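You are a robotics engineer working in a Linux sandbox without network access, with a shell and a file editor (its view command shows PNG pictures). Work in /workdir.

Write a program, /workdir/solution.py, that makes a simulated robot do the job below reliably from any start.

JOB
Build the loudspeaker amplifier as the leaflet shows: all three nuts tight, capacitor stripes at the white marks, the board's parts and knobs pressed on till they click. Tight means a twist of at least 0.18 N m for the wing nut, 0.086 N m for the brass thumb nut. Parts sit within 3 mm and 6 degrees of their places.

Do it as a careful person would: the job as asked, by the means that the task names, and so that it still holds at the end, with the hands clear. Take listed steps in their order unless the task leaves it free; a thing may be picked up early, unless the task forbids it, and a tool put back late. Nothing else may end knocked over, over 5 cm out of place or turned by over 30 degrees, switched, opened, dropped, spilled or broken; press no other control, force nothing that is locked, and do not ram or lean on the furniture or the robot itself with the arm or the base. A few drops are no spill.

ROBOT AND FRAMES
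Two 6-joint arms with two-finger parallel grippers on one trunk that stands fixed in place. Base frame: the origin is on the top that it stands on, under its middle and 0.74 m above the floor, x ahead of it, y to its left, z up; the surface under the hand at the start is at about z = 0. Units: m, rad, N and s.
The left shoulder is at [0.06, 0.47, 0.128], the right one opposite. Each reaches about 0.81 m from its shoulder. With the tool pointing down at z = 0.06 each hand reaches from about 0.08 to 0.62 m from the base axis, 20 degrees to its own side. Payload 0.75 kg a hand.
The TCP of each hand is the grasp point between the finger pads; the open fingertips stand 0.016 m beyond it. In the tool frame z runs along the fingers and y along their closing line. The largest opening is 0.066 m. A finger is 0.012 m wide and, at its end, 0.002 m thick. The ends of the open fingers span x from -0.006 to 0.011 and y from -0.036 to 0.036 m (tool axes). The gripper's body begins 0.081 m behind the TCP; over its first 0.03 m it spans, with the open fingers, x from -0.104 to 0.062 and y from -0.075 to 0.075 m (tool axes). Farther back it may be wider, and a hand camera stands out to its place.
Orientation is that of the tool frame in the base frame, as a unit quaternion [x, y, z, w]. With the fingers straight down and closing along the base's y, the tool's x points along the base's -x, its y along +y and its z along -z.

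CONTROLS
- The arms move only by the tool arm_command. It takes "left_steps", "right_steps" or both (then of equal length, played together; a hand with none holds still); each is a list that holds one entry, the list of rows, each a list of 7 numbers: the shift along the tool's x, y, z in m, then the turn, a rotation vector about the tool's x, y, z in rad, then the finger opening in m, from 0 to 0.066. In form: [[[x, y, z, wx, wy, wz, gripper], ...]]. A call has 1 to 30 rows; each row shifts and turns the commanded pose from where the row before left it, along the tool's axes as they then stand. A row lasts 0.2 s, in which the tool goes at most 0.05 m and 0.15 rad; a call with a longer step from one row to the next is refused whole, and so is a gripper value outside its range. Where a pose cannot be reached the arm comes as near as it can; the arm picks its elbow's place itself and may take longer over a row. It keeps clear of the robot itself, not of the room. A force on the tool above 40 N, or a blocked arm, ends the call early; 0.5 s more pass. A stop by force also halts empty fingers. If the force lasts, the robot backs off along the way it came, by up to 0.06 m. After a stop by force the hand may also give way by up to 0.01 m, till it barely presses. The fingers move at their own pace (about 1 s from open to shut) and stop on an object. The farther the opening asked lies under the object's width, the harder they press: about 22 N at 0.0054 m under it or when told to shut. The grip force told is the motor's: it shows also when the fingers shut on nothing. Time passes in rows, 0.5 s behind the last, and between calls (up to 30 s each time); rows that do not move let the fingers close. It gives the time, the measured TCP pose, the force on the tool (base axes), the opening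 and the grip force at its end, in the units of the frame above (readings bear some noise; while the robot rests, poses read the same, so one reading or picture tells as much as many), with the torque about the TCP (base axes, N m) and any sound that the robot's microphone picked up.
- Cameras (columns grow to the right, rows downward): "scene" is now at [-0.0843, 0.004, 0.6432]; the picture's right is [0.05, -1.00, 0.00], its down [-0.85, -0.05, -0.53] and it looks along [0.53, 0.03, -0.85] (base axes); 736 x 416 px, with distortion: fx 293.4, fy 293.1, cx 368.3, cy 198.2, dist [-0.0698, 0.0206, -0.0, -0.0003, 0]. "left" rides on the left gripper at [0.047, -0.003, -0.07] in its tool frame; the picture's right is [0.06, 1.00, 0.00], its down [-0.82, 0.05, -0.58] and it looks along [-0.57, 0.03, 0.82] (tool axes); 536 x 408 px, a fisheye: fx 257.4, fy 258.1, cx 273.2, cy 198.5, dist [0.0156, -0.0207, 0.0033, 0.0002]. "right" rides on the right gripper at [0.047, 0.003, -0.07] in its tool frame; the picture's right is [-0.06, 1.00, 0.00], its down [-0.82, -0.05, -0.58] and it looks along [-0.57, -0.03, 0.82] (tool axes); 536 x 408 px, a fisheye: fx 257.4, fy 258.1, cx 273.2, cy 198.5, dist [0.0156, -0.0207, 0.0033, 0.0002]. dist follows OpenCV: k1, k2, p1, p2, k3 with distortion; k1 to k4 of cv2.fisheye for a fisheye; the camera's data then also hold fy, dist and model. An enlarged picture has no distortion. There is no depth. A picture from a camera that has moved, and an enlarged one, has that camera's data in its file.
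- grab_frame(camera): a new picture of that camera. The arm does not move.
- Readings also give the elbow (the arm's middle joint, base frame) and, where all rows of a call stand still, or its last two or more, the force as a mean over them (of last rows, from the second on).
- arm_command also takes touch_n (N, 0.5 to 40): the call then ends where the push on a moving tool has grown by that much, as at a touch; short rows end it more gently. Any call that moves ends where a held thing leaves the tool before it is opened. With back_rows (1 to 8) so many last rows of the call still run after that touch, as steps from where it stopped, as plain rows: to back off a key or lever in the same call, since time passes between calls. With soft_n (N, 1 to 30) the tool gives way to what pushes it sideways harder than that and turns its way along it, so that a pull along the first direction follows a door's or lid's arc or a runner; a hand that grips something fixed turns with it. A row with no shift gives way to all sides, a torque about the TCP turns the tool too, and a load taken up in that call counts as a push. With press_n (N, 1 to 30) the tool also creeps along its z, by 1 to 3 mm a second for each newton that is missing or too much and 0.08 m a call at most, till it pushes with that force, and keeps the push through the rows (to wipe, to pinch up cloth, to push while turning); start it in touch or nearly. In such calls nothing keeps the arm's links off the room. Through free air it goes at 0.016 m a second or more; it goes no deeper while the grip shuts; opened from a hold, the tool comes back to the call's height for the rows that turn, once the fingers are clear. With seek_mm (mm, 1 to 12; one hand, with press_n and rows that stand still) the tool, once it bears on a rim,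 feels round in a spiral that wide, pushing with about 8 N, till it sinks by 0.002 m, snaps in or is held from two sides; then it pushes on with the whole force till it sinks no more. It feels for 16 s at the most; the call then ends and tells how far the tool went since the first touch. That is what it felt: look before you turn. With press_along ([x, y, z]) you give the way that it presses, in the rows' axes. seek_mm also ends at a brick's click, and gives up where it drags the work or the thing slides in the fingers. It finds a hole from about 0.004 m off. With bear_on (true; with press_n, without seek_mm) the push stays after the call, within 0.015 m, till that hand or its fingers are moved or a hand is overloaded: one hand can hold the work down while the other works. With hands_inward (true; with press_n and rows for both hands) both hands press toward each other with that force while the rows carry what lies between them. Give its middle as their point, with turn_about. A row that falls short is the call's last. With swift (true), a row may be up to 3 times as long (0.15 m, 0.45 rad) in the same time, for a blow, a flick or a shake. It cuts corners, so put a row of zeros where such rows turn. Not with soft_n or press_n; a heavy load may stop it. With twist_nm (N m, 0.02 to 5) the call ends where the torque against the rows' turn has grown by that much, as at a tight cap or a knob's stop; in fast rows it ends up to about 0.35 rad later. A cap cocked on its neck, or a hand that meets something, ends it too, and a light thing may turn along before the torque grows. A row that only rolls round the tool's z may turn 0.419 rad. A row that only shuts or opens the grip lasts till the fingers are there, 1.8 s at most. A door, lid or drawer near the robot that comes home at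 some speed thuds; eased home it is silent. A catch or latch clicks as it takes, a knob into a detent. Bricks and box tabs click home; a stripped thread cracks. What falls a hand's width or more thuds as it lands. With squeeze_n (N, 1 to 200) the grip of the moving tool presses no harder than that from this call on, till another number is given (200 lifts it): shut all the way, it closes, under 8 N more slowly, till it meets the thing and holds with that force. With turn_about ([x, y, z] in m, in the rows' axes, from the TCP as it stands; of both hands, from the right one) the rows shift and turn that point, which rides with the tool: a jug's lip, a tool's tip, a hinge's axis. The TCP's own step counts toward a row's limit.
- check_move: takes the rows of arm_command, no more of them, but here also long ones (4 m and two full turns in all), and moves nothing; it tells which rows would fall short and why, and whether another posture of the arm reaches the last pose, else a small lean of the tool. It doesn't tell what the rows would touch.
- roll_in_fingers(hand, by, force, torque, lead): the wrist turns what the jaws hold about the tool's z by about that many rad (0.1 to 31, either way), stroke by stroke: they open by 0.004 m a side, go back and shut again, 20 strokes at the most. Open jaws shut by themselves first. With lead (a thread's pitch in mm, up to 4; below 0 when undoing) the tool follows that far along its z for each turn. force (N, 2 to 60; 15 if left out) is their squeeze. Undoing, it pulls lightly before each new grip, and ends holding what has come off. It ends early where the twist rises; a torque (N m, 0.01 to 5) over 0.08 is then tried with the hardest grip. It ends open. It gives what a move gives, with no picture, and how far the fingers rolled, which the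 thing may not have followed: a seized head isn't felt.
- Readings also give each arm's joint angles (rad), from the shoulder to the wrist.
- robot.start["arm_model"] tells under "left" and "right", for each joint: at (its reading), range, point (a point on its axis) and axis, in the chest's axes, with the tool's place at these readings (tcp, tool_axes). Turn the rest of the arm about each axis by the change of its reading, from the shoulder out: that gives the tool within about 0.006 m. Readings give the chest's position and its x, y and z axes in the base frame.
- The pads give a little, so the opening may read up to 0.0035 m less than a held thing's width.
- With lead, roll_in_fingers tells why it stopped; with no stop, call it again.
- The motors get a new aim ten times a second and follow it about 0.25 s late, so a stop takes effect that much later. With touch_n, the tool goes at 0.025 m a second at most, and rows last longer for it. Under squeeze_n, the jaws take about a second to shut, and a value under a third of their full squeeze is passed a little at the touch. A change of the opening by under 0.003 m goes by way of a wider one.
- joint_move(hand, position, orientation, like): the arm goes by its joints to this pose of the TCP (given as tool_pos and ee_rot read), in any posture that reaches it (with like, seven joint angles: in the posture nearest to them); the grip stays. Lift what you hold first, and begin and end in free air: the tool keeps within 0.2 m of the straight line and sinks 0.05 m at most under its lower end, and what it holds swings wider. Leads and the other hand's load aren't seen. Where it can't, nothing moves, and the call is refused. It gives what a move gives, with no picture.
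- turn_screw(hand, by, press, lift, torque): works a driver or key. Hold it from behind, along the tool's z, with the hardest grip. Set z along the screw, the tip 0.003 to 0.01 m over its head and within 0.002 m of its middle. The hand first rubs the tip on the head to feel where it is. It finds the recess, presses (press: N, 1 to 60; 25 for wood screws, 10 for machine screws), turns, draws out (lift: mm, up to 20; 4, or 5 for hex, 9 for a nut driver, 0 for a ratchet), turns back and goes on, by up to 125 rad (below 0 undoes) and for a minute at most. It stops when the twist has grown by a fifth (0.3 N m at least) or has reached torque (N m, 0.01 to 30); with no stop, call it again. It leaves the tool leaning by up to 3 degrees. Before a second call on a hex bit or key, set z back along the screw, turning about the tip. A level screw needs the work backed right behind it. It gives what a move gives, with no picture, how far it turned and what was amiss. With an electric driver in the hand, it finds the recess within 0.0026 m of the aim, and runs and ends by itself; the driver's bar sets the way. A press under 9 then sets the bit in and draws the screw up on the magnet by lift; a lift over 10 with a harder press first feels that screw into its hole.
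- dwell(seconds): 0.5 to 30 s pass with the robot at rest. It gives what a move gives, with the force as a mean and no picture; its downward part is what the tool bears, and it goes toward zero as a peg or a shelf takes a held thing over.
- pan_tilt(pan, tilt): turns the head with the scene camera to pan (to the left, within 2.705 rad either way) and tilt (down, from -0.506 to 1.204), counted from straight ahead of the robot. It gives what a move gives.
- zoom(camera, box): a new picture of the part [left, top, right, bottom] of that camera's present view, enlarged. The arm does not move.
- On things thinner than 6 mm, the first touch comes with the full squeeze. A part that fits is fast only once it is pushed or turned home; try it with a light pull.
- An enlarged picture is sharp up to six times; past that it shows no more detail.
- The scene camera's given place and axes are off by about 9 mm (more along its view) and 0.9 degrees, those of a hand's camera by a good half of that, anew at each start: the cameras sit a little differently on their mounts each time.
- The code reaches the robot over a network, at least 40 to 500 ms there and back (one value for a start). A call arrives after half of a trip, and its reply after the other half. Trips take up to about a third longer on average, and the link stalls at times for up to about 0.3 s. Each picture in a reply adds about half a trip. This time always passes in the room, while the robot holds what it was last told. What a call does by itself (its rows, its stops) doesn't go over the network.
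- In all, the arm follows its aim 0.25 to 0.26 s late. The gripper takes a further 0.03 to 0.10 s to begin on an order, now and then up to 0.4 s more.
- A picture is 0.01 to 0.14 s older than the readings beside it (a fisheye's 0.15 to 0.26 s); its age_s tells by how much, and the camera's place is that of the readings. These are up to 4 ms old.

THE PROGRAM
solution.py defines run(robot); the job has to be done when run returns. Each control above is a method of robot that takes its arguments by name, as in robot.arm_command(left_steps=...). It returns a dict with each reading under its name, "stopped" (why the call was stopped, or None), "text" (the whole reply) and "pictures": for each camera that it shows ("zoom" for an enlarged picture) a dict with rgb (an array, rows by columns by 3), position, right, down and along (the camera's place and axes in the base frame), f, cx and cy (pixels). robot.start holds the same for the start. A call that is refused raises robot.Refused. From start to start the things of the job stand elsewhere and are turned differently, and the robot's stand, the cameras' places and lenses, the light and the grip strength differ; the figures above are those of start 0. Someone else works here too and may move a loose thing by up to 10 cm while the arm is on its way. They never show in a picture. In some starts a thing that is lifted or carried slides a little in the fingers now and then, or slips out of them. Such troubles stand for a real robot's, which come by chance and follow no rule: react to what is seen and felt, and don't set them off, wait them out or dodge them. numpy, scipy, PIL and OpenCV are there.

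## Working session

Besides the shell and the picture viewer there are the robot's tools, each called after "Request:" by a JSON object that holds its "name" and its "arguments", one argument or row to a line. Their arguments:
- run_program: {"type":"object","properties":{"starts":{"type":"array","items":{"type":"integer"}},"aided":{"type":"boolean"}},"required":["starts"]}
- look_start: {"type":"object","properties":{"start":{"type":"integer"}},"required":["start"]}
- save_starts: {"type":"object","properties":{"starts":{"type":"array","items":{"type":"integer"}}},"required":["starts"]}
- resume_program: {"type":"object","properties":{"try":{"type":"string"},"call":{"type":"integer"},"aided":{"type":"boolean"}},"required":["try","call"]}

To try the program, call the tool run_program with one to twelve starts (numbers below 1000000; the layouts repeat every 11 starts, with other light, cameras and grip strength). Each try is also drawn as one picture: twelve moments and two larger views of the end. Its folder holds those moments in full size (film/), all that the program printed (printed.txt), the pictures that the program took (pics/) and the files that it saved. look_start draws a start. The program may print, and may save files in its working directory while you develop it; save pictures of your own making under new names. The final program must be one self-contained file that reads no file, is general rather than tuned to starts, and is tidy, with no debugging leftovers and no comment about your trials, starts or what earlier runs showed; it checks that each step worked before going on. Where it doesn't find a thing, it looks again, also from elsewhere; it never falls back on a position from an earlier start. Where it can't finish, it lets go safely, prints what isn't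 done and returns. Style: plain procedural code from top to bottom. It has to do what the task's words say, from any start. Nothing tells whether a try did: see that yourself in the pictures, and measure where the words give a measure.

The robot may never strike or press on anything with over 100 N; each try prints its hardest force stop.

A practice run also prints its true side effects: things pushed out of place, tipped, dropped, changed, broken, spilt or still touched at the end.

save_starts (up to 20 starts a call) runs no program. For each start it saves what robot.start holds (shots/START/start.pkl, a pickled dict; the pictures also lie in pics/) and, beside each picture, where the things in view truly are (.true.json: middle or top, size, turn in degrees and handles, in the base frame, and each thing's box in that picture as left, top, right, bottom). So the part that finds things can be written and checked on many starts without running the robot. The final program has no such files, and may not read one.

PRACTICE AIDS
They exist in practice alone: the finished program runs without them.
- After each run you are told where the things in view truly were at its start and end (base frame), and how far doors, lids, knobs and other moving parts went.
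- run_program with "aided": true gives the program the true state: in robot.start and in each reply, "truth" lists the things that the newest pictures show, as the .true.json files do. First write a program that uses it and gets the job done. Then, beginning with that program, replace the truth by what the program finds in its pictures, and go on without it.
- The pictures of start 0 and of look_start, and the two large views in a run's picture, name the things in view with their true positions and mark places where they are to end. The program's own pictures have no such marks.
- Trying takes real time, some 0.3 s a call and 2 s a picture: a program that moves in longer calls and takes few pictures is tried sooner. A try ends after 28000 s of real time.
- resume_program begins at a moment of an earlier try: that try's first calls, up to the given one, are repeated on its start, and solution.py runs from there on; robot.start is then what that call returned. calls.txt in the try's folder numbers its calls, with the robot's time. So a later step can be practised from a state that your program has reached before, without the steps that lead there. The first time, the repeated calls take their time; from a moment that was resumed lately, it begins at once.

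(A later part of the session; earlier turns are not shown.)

```bash
cd /workdir && ls -la src dev && wc -l src/*.py
```

```text
dev:
total 43712
drwxr-xr-x 2 agent agent     4096 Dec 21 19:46 .
drwxr-xr-x 9 agent agent     4096 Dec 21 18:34 ..
-rw-r--r-- 1 agent agent      741 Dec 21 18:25 a10.py
-rw-r--r-- 1 agent agent      283 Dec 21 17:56 a2.py
-rw-r--r-- 1 agent agent      865 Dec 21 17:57 a3.py
-rw-r--r-- 1 agent agent     1048 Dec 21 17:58 a4.py
-rw-r--r-- 1 agent agent      960 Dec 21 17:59 a5.py
-rw-r--r-- 1 agent agent     1610 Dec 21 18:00 a6.py
-rw-r--r-- 1 agent agent     1645 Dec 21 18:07 a7.py
-rw-r--r-- 1 agent agent      748 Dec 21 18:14 a8.py
-rw-r--r-- 1 agent agent      575 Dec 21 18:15 a9.py
-rw-r--r-- 1 agent agent     4076 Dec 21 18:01 base.py
-rw-r--r-- 1 agent agent     2521 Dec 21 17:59 boardpnp.py
-rw-r--r-- 1 agent agent   426331 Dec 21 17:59 boardref.pkl
-rw-r--r-- 1 agent agent 36096417 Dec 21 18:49 boardviews.pkl
-rw-r--r-- 1 agent agent     2387 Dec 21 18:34 c1.py
-rw-r--r-- 1 agent agent    17575 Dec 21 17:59 cal10.pkl
-rw-r--r-- 1 agent agent    11544 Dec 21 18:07 cal_1.pkl
-rw-r--r-- 1 agent agent    12670 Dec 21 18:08 cal_10.pkl
-rw-r--r-- 1 agent agent    12670 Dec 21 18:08 cal_21.pkl
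-rw-r--r-- 1 agent agent   235913 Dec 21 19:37 calviews.pkl
-rw-r--r-- 1 agent agent     1437 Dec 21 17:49 e2.py
-rw-r--r-- 1 agent agent     1411 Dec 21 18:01 e3.py
-rw-r--r-- 1 agent agent      770 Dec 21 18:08 e4.py
-rw-r--r-- 1 agent agent      335 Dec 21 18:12 e5.py
-rw-r--r-- 1 agent agent     1768 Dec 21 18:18 e6.py
-rw-r--r-- 1 agent agent     1011 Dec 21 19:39 e7.py
-rw-r--r-- 1 agent agent      788 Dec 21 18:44 f1.py
-rw-r--r-- 1 agent agent      988 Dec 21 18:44 f2.py
-rw-r--r-- 1 agent agent      705 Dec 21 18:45 f3.py
-rw-r--r-- 1 agent agent      595 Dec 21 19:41 g1.py
-rw-r--r-- 1 agent agent      398 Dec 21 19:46 g2.py
-rw-r--r-- 1 agent agent     2043 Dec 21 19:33 k1.py
-rw-r--r-- 1 agent agent     2714 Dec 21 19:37 k2.py
-rw-r--r-- 1 agent agent      992 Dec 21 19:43 k3.py
-rw-r--r-- 1 agent agent     4615 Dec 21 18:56 lab.py
-rw-r--r-- 1 agent agent     1115 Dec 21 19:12 load.py
-rw-r--r-- 1 agent agent     1357 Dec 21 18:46 m1.py
-rw-r--r-- 1 agent agent     2326 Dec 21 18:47 m2.py
-rw-r--r-- 1 agent agent     2465 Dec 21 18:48 m3.py
-rw-r--r-- 1 agent agent      272 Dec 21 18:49 m4.py
-rw-r--r-- 1 agent agent     1354 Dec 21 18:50 m5.py
-rw-r--r-- 1 agent agent     2849 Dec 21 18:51 m6.py
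-rw-r--r-- 1 agent agent     4871 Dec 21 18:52 m7.py
-rw-r--r-- 1 agent agent     1338 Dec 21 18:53 m8.py
-rw-r--r-- 1 agent agent      586 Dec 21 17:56 mont.py
-rw-r--r-- 1 agent agent     3895 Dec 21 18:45 mounts.pkl
-rw-r--r-- 1 agent agent      447 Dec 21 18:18 pk.py
-rw-r--r-- 1 agent agent      586 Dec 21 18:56 s1.py
-rw-r--r-- 1 agent agent      188 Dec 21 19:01 s2.py
-rw-r--r-- 1 agent agent     1189 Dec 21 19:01 s3.py
-rw-r--r-- 1 agent agent      980 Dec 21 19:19 s4.py
-rw-r--r-- 1 agent agent      599 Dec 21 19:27 s5.py
-rw-r--r-- 1 agent agent     1813 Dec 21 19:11 s6.py
-rw-r--r-- 1 agent agent     1046 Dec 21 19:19 s7.py
-rw-r--r-- 1 agent agent      555 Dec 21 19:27 s8.py
-rw-r--r-- 1 agent agent     1904 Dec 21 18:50 scenecal.pkl
-rw-r--r-- 1 agent agent     1904 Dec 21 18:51 scenecal2.pkl
-rw-r--r-- 1 agent agent      588 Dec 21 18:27 tab.py
-rw-r--r-- 1 agent agent    36458 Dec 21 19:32 things.pkl
-rw-r--r-- 1 agent agent  7669391 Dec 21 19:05 worlds.pkl

src:
total 88
drwxr-xr-x 2 agent agent  4096 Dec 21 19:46 .
drwxr-xr-x 9 agent agent  4096 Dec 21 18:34 ..
-rw-r--r-- 1 agent agent  2009 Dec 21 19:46 a_geometry.py
-rw-r--r-- 1 agent agent  4305 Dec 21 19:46 b_shapes.py
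-rw-r--r-- 1 agent agent  6765 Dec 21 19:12 c_parts.py
-rw-r--r-- 1 agent agent 13861 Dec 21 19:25 d_vision.py
-rw-r--r-- 1 agent agent 14110 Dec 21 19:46 e_survey.py
-rw-r--r-- 1 agent agent  6167 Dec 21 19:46 f_arms.py
-rw-r--r-- 1 agent agent  7046 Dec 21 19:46 g_clearance.py
-rw-r--r-- 1 agent agent  9720 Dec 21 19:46 h_sight.py
   79 src/a_geometry.py
   82 src/b_shapes.py
  119 src/c_parts.py
  236 src/d_vision.py
  257 src/e_survey.py
  147 src/f_arms.py
  136 src/g_clearance.py
  182 src/h_sight.py
 1238 total
```

View /workdir/pics/a.png

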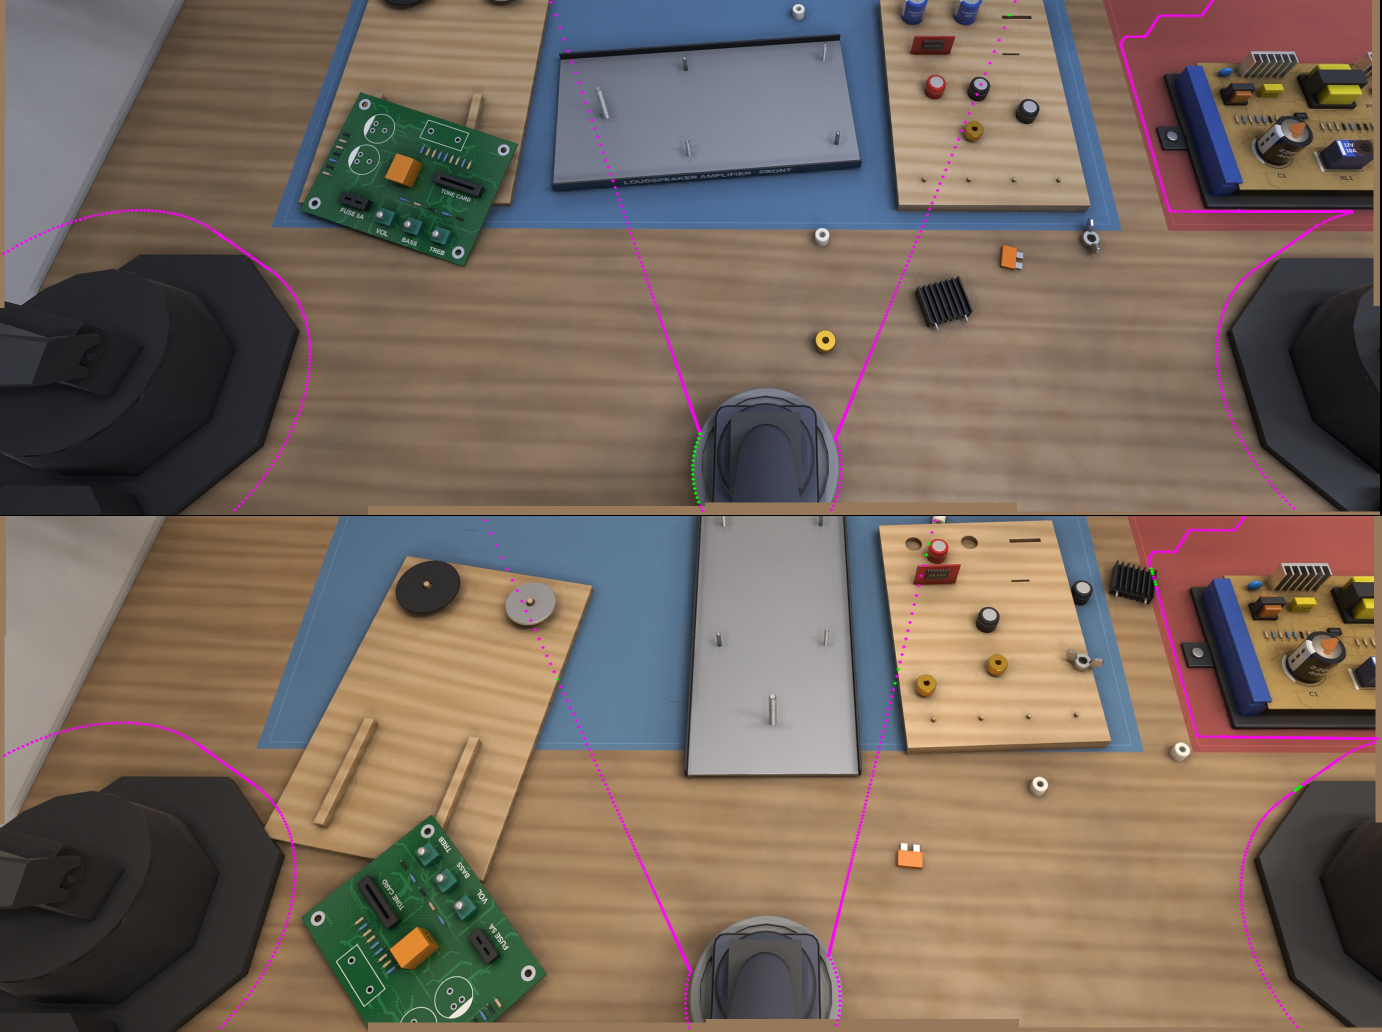

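```bash
cd /workdir && cat src/a_geometry.py src/b_shapes.py src/c_parts.py
```

```text
"""Builds the loudspeaker amplifier from the loose parts on the bench.

Poses are 4x4 matrices in the base frame, in metres. Part drawings are in millimetres.
"""
import cv2
import numpy as np
from numpy.linalg import inv, norm
from scipy.optimize import least_squares
from scipy.spatial.transform import Rotation

MM = 0.001
UP = np.array([0.0, 0.0, 1.0])


# ---------------------------------------------------------------- geometry

def rotation(vector):
    return cv2.Rodrigues(np.asarray(vector, float))[0]


def rotation_vector(pose):
    return cv2.Rodrigues(np.ascontiguousarray(pose[:3, :3]))[0].ravel()


def frame(turn=None, place=(0, 0, 0)):
    pose = np.eye(4)
    if turn is not None:
        pose[:3, :3] = turn[:3, :3]
    pose[:3, 3] = place
    return pose


def shift(x=0.0, y=0.0, z=0.0):
    return frame(None, (x, y, z))


def about_x(angle):
    c, s = np.cos(angle), np.sin(angle)
    return np.array([[1, 0, 0, 0], [0, c, -s, 0], [0, s, c, 0], [0, 0, 0, 1.0]])


def about_y(angle):
    c, s = np.cos(angle), np.sin(angle)
    return np.array([[c, 0, s, 0], [0, 1, 0, 0], [-s, 0, c, 0], [0, 0, 0, 1.0]])


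def about_z(angle):
    c, s = np.cos(angle), np.sin(angle)
    return np.array([[c, -s, 0, 0], [s, c, 0, 0], [0, 0, 1, 0], [0, 0, 0, 1.0]])


def moved(pose, points):
    return np.asarray(points, float) @ pose[:3, :3].T + pose[:3, 3]


def nudged(pose, twist):
    """The pose shifted by twist[:3] and turned about its own origin by twist[3:] (base axes)."""
    return frame(rotation(twist[3:]) @ pose[:3, :3], pose[:3, 3] + twist[:3])


def twist_between(start, end):
    return np.r_[end[:3, 3] - start[:3, 3], rotation_vector(end[:3, :3] @ start[:3, :3].T)]


def unit(vectors):
    return vectors / (norm(vectors, axis=-1, keepdims=True) + 1e-12)


def heading(pose):
    return np.arctan2(pose[1, 0], pose[0, 0])


def angle_between(a, b):
    return np.arccos(np.clip(unit(a) @ unit(b), -1, 1))


def wrapped(angle):
    return (angle + np.pi) % (2 * np.pi) - np.pi


# ---------------------------------------------------------------- drawings of the things

# Hue (degrees), saturation and brightness ranges of each paint in a white-balanced picture.
PAINTS = {
    'any': (0, 360, 0.0, 1.0, 0.0, 2.0),
    'side': (0, 360, 0.0, 1.0, 0.0, 2.0),
    'black': (0, 360, 0.0, 0.6, 0.0, 0.27),
    'white': (0, 360, 0.0, 0.25, 0.42, 2.0),
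    'grey': (0, 360, 0.0, 0.2, 0.33, 2.0),
    'metal': (0, 360, 0.0, 0.26, 0.22, 2.0),
    'shade': (0, 360, 0.0, 1.0, 0.0, 0.5),
    'red': (354, 373, 0.6, 1.0, 0.2, 2.0),
    'orange': (21, 33, 0.68, 1.0, 0.3, 2.0),
    'copper': (16, 26, 0.6, 1.0, 0.2, 2.0),
    'brass': (34, 48, 0.62, 1.0, 0.2, 2.0),
    'yellow': (47, 64, 0.55, 1.0, 0.25, 2.0),
    'green': (118, 150, 0.3, 1.0, 0.12, 2.0),
    'teal': (152, 185, 0.3, 1.0, 0.12, 2.0),
    'blue': (218, 260, 0.25, 1.0, 0.15, 2.0),
    'mat': (200, 213, 0.3, 0.55, 0.15, 2.0),
    'wood': (27, 40, 0.28, 0.52, 0.2, 2.0),
}
PAINT = {name: index for index, name in enumerate(PAINTS)}
PAINT_RANGES = np.array(list(PAINTS.values()), np.float32)
BLOCK_FACES = ((0, 3, 1), (4, 5, 7), (0, 1, 4), (1, 2, 5), (2, 3, 6), (3, 0, 7))
BLOCK_EDGES = ((4, 5), (5, 6), (6, 7), (7, 4), (0, 1), (1, 2), (2, 3), (3, 0), (0, 4), (1, 5), (2, 6), (3, 7))


def block(paint, bottom, top, radius=0.0):
    """A convex solid between two quadrilaterals; with a radius, the upright cylinder inside it."""
    return PAINT[paint], np.array([*bottom, *top], float) * MM, radius * MM


def box(paint, x, y, length, width, low, high, radius=0.0):
    corners = [(x + a * length / 2, y + b * width / 2) for a, b in ((-1, -1), (1, -1), (1, 1), (-1, 1))]
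    return block(paint, [(*c, low) for c in corners], [(*c, high) for c in corners], radius)


def rod(paint, x, y, diameter, low, high):
    return box(paint, x, y, diameter, diameter, low, high, diameter / 2)


def edge_points(corners, radius, pitch):
    """Points along a solid's edges: place, direction, rank along the edge, side (for a cylinder's flanks)."""
    flat = norm(corners[4] - corners[0]) < 0.25 * MM
    lines = [(corners[a], corners[b], 0) for a, b in BLOCK_EDGES[:4 if flat else 12]]
    runs = []
    if radius:
        low, high = corners[:4].mean(0), corners[4:].mean(0)
        lines = [] if flat else [(low, high, -1), (low, high, 1)]
        count = max(12, int(2 * np.pi * radius / pitch + 0.37))
        angle = np.arange(count) * 2 * np.pi / count
        out = np.c_[np.cos(angle), np.sin(angle), 0 * angle]
        for middle in [high] if flat else [high, low]:
            runs.append(np.c_[middle + radius * out, np.cross(UP, out), np.arange(count), 0 * angle])
    for start, end, side in lines:
        count = int(norm(end - start) / pitch + 0.37)
        rank = np.arange(count)
        runs.append(np.c_[start + np.outer((rank + 0.5) / max(count, 1), end - start),
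                          np.tile(unit(end - start), (count, 1)), rank - count // 2, np.full(count, side)])
    return np.vstack(runs)


def shape_of(solids, pitch=0.5, edges_above=-999.0):
    """Packs solids into arrays for ray casting and, given a pitch, for drawing their edges (above a height)."""
    corners = np.array([solid[1] for solid in solids])
    middle = corners.mean(1)
    faces = corners[:, np.array(BLOCK_FACES)]
    normal = unit(np.cross(faces[:, :, 1] - faces[:, :, 0], faces[:, :, 2] - faces[:, :, 0]))
    normal *= np.sign(((faces[:, :, 0] - middle[:, None]) * normal).sum(2))[..., None]
    low, high = corners.min((0, 1)), corners.max((0, 1))
    shape = dict(paint=np.array([solid[0] for solid in solids]), radius=np.array([solid[2] for solid in solids]),
                 middle=middle, extent=norm(corners - middle[:, None], axis=2).max(1), normal=normal,
                 offset=(faces[:, :, 0] * normal).sum(2), low=low, high=high, centre=(low + high) / 2, size=norm(high - low) / 2)
    if pitch:
        runs = [edge_points(solid[1], solid[2], pitch * MM) for solid in solids]
        runs = [run[run[:, 2] > edges_above * MM] for run in runs]
        points = np.vstack(runs)
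        shape.update(point=points[:, :3], direction=points[:, 3:6], rank=points[:, 6].astype(int), side=points[:, 7],
                     pitch=pitch * MM, owner=np.repeat(np.arange(len(solids)), [len(run) for run in runs]))
    return shape

def polar(radius, degrees, z):
    return radius * np.cos(np.radians(degrees)), radius * np.sin(np.radians(degrees)), z


def rounded(paint, diameter, low, high, bevel):
    return [rod(paint, 0, 0, diameter, low + bevel, high - bevel), rod(paint, 0, 0, diameter - 2 * bevel, low, high)]


def ringed_hole(x, y, ring, hole):
    return [rod('grey', x, y, ring, 0, 0.04), rod('shade', x, y, hole, 0, 0.06)]


def capacitor_solids():
    solids = rounded('blue', 22, 0, 30, 1) + [rod('grey', 0, 0, 16.3, 30, 30.05)]
    for a, b in ((155, 180), (180, 205)):
        solids.append(block('white', [polar(8.2, a, 3.5), polar(11.25, a, 3.5), polar(11.25, b, 3.5), polar(8.2, b, 3.5)],
                            [polar(8.2, a, 30.3), polar(11.25, a, 29.7), polar(11.25, b, 29.7), polar(8.2, b, 30.3)]))
    return solids + [rod('metal', x, y, 1.5, -5.7, 0) for x, y in CAPACITOR_PINS]


def wing_nut_solids():
    solids = [rod('side', 0, 0, 13, 0, 7.9), rod('grey', 0, 0, 12.6, 7.9, 8), rod('shade', 0, 0, 6.6, 8, 8.05)]
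    for sign in (-1, 1):
        for corners in (((5.3, 2), (11.3, 4), (16, 13), (5.3, 8)), ((5.3, 8), (16, 13), (13, 17), (8.8, 15.2))):
            solids.append(block('side', *([(sign * x, y, z) for x, z in corners] for y in (-1.4, 1.4))))
    return solids


def board_solids():
    solids = [box('green', 0, 0, 150, 110, -2, 0), box('orange', -2, 2, 15.5, 21.7, 0, 20),
              box('black', *CARD_SEAT[:2], 41.5, 8.8, 0, 8.7), box('black', *FUSE_SEAT[:2], 23.6, 8.8, 0, 8.7)]
    for x, y in STUDS:
        solids += ringed_hole(x, y, 10, 4.8)
    for sign in (-1, 1):
        solids += ringed_hole(SINK_SEAT[0] + sign * 12.7, SINK_SEAT[1], 5.3, 3.1)
    for x, y, _ in CAPACITOR_SEATS:
        solids += [rod('white', x, y, 26.8, 0, 0.01), rod('green', x, y, 25.1, 0, 0.02),
                   box('white', x - 10.4, y, 4.2, 14, 0, 0.03)]
        for dx, dy in CAPACITOR_PINS:
            solids += ringed_hole(x + dx, y + dy, 4.5, 2.3)
    for x, y, _ in KNOB_SEATS:
        solids += [box('teal', x, y, 12.7, 11.6, 0, 8), rod('metal', x, y, 5.8, 8, 18)]
    return solids


def chassis_solids():
    solids = [box('side', 0, 0, 270, 136, 0, PLATE - 0.05), box('grey', 0, 0, 270, 136, PLATE - 0.05, PLATE),
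              rod('metal', *BOLT, 5.6, PLATE, 54)]
    solids += [box('black', 0, sign * 68.05, 270, 0.1, PLATE - 1, PLATE + 8) for sign in (-1, 1)]
    return solids + [rod('metal', BOARD_MIDDLE + x, y, 3.6, PLATE, 29 if x * y > 0 else 25) for x, y in STUDS]


def tray_solids(length, width, height):
    return [box('side', 0, 0, length, width, 0, height - 0.05), box('wood', 0, 0, length, width, height - 0.05, height)]


def finger_solids(opening):
    solids = []
    for sign in (-1, 1):
        tip, root, wide, base = ([(x, sign * (opening / MM / 2 + y), z) for x, y in ((x0, y0), (x1, y0), (x1, y1), (x0, y1))]
                                 for x0, x1, y0, y1, z in ((-1.9, 8.05, -0.07, 1.36, 16), (-18.7, 17, 4.6, 22, -30),
                                                           (-18.7, 17, 4.6, 60, -30), (-33, 19, 8.6, 60, -70)))
        solids += [block('black', root, tip), block('black', base, wide)]
    return solids


# Places on the chassis and on the board; a seat is where the underside of a part's body ends up.
PLATE = 6.0
BOLT = (-90, 0)
BOARD_MIDDLE = 50
STUDS = ((-66, -46), (66, 46), (-66, 46), (66, -46))
CAPACITOR_PINS = ((5, 0), (-5, 3.3), (-5, -3.3))
CAPACITOR_SEATS = ((-44, 30, 0), (-44, 1, 0))
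FUSE_SEAT, CARD_SEAT, SINK_SEAT = (-32, -34, 9), (44, 6, 9), (12, 42, 0)
KNOB_SEATS = ((-1, -38, 10), (24, -38, 10), (49, -38, 10))
TRAY_HOLES = {'capacitor': ((90, 52), (90, 0)), 'sink': ((90, -52),), 'card': ((45, 39),), 'fuse': ((45, -39),)}

SOLIDS = {
    'mat': [box('mat', 0, 0, 315, 725.5, -0.1, 0)],
    'chassis': chassis_solids(),
    'small tray': tray_solids(226, 164, 14) + [rod('shade', 90, y, 15.6, 14, 14.05) for y in (0, 52)]
    + [box('shade', 90, -52, 4, 29.2, 14, 14.05), box('shade', 45, -39, 2.3, 16.4, 14, 14.05)]
    + [rod('wood', -90, y, 3, 14, 19) for y in (-58.5, -19.5, 19.5, 58.5)],
    'large tray': tray_solids(270, 180, 8) + [box('wood', -72, y, 90, 8, 8, 18) for y in (-46, 46)]
    + [rod('wood', 98, y, size, 8, top) for y in (-48, 48) for size, top in ((26, 20), (5, 28))],
    'board': board_solids(),
    'pad': [rod('black', 0, 0, 56, 0.5, 2.7), rod('side', 0, 0, 8, 2.7, 2.75)],
    'disc': [rod('side', 0, 0, 44, 0, 2.9), rod('grey', 0, 0, 43.6, 2.9, 3), rod('side', 0, 0, 8, 3, 3.05)],
    'transformer': [rod('copper', 0, 0, size, 21, top) for size, top in ((58.3, 21.6), (57.8, 24.5), (56.6, 27), (55, 28.8), (53, 29.8))]
    + [rod('side', 0, 0, size, low, 9.6) for size, low in ((57.8, 5.5), (56.6, 3), (53, 0))]
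    + [rod('yellow', 0, 0, 58.5, 9.6, 21.5), rod('black', 0, 0, 27.2, 29.8, 29.9), rod('shade', 0, 0, 7.4, 29.9, 30)],
    'wing nut': wing_nut_solids(),
    'spacer': rounded('white', 12, 0, 12, 0.6) + [rod('side', 0, 0, 5, z, z + dz) for z, dz in ((12, 0.05), (0, -0.05))],
    'thumb nut': rounded('brass', 16, 4, 13, 0.4) + [rod('brass', 0, 0, 10, 0, 4)]
    + [rod('shade', 0, 0, 5.6, z, z + dz) for z, dz in ((13, 0.05), (0, -0.05))],
    'capacitor': capacitor_solids(),
    'fuse': [box('orange', 0, 0, 18.8, 4.7, 0, 12)] + [box('metal', x, 0, 5, 0.8, -6, 0) for x in (-4.75, 4.75)],
    'card': [box('red', 0, 0, 38, 1.5, 0, 28), box('shade', 0, 0, 20.2, 5.6, 9.5, 21.2), box('brass', 0, 0, 30, 1.5, -6, 0)],
    'sink': [box('black', 0, 0, 36, 4, 0, 30)] + [box('black', x, 0, 1.4, 14, 0, 30) for x in np.linspace(-17.3, 17.3, 8)]
    + [rod('metal', x, 0, 2.4, -5.5, 0) for x in (-12.7, 12.7)],
}
SOLIDS.update({f'{paint} knob': [rod(paint, 0, 0, 17.7, 0, 15.25), rod(paint, 0, 0, 16.2, 15.25, 16),
                                 rod('grey', 0, 0, 11.9, 16, 16.05), rod('shade', 0, 0, 6.6, 0, -0.05)]
               for paint in ('red', 'black')})
SOLIDS['stocked tray'] = SOLIDS['large tray'] + [rod('black', 98, 48, 56, 20, 23), rod('grey', 98, -48, 44, 20, 23)]
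FIXTURES = ('mat', 'chassis', 'small tray', 'large tray')
SHAPES = {kind: shape_of(solids, 1.5 if kind in FIXTURES + ('stocked tray',) else 0.7 if kind == 'board' else 0.35)
          for kind, solids in SOLIDS.items()}

# The loose things in the order of search: how many, the paint that gives them away, and in how many
# ways they fit their seat (0: turned any way).
PARTS = {
    'board': (1, 'green', 1), 'transformer': (1, 'copper', 0), 'capacitor': (2, 'blue', 1), 'card': (1, 'red', 2),
    'fuse': (1, 'orange', 2), 'thumb nut': (2, 'brass', 0), 'red knob': (1, 'red', 0), 'pad': (1, 'black', 0),
    'sink': (1, 'black', 2), 'black knob': (2, 'black', 0), 'disc': (1, 'grey', 0), 'spacer': (4, 'white', 0),
    'wing nut': (1, 'grey', 2),
}
```

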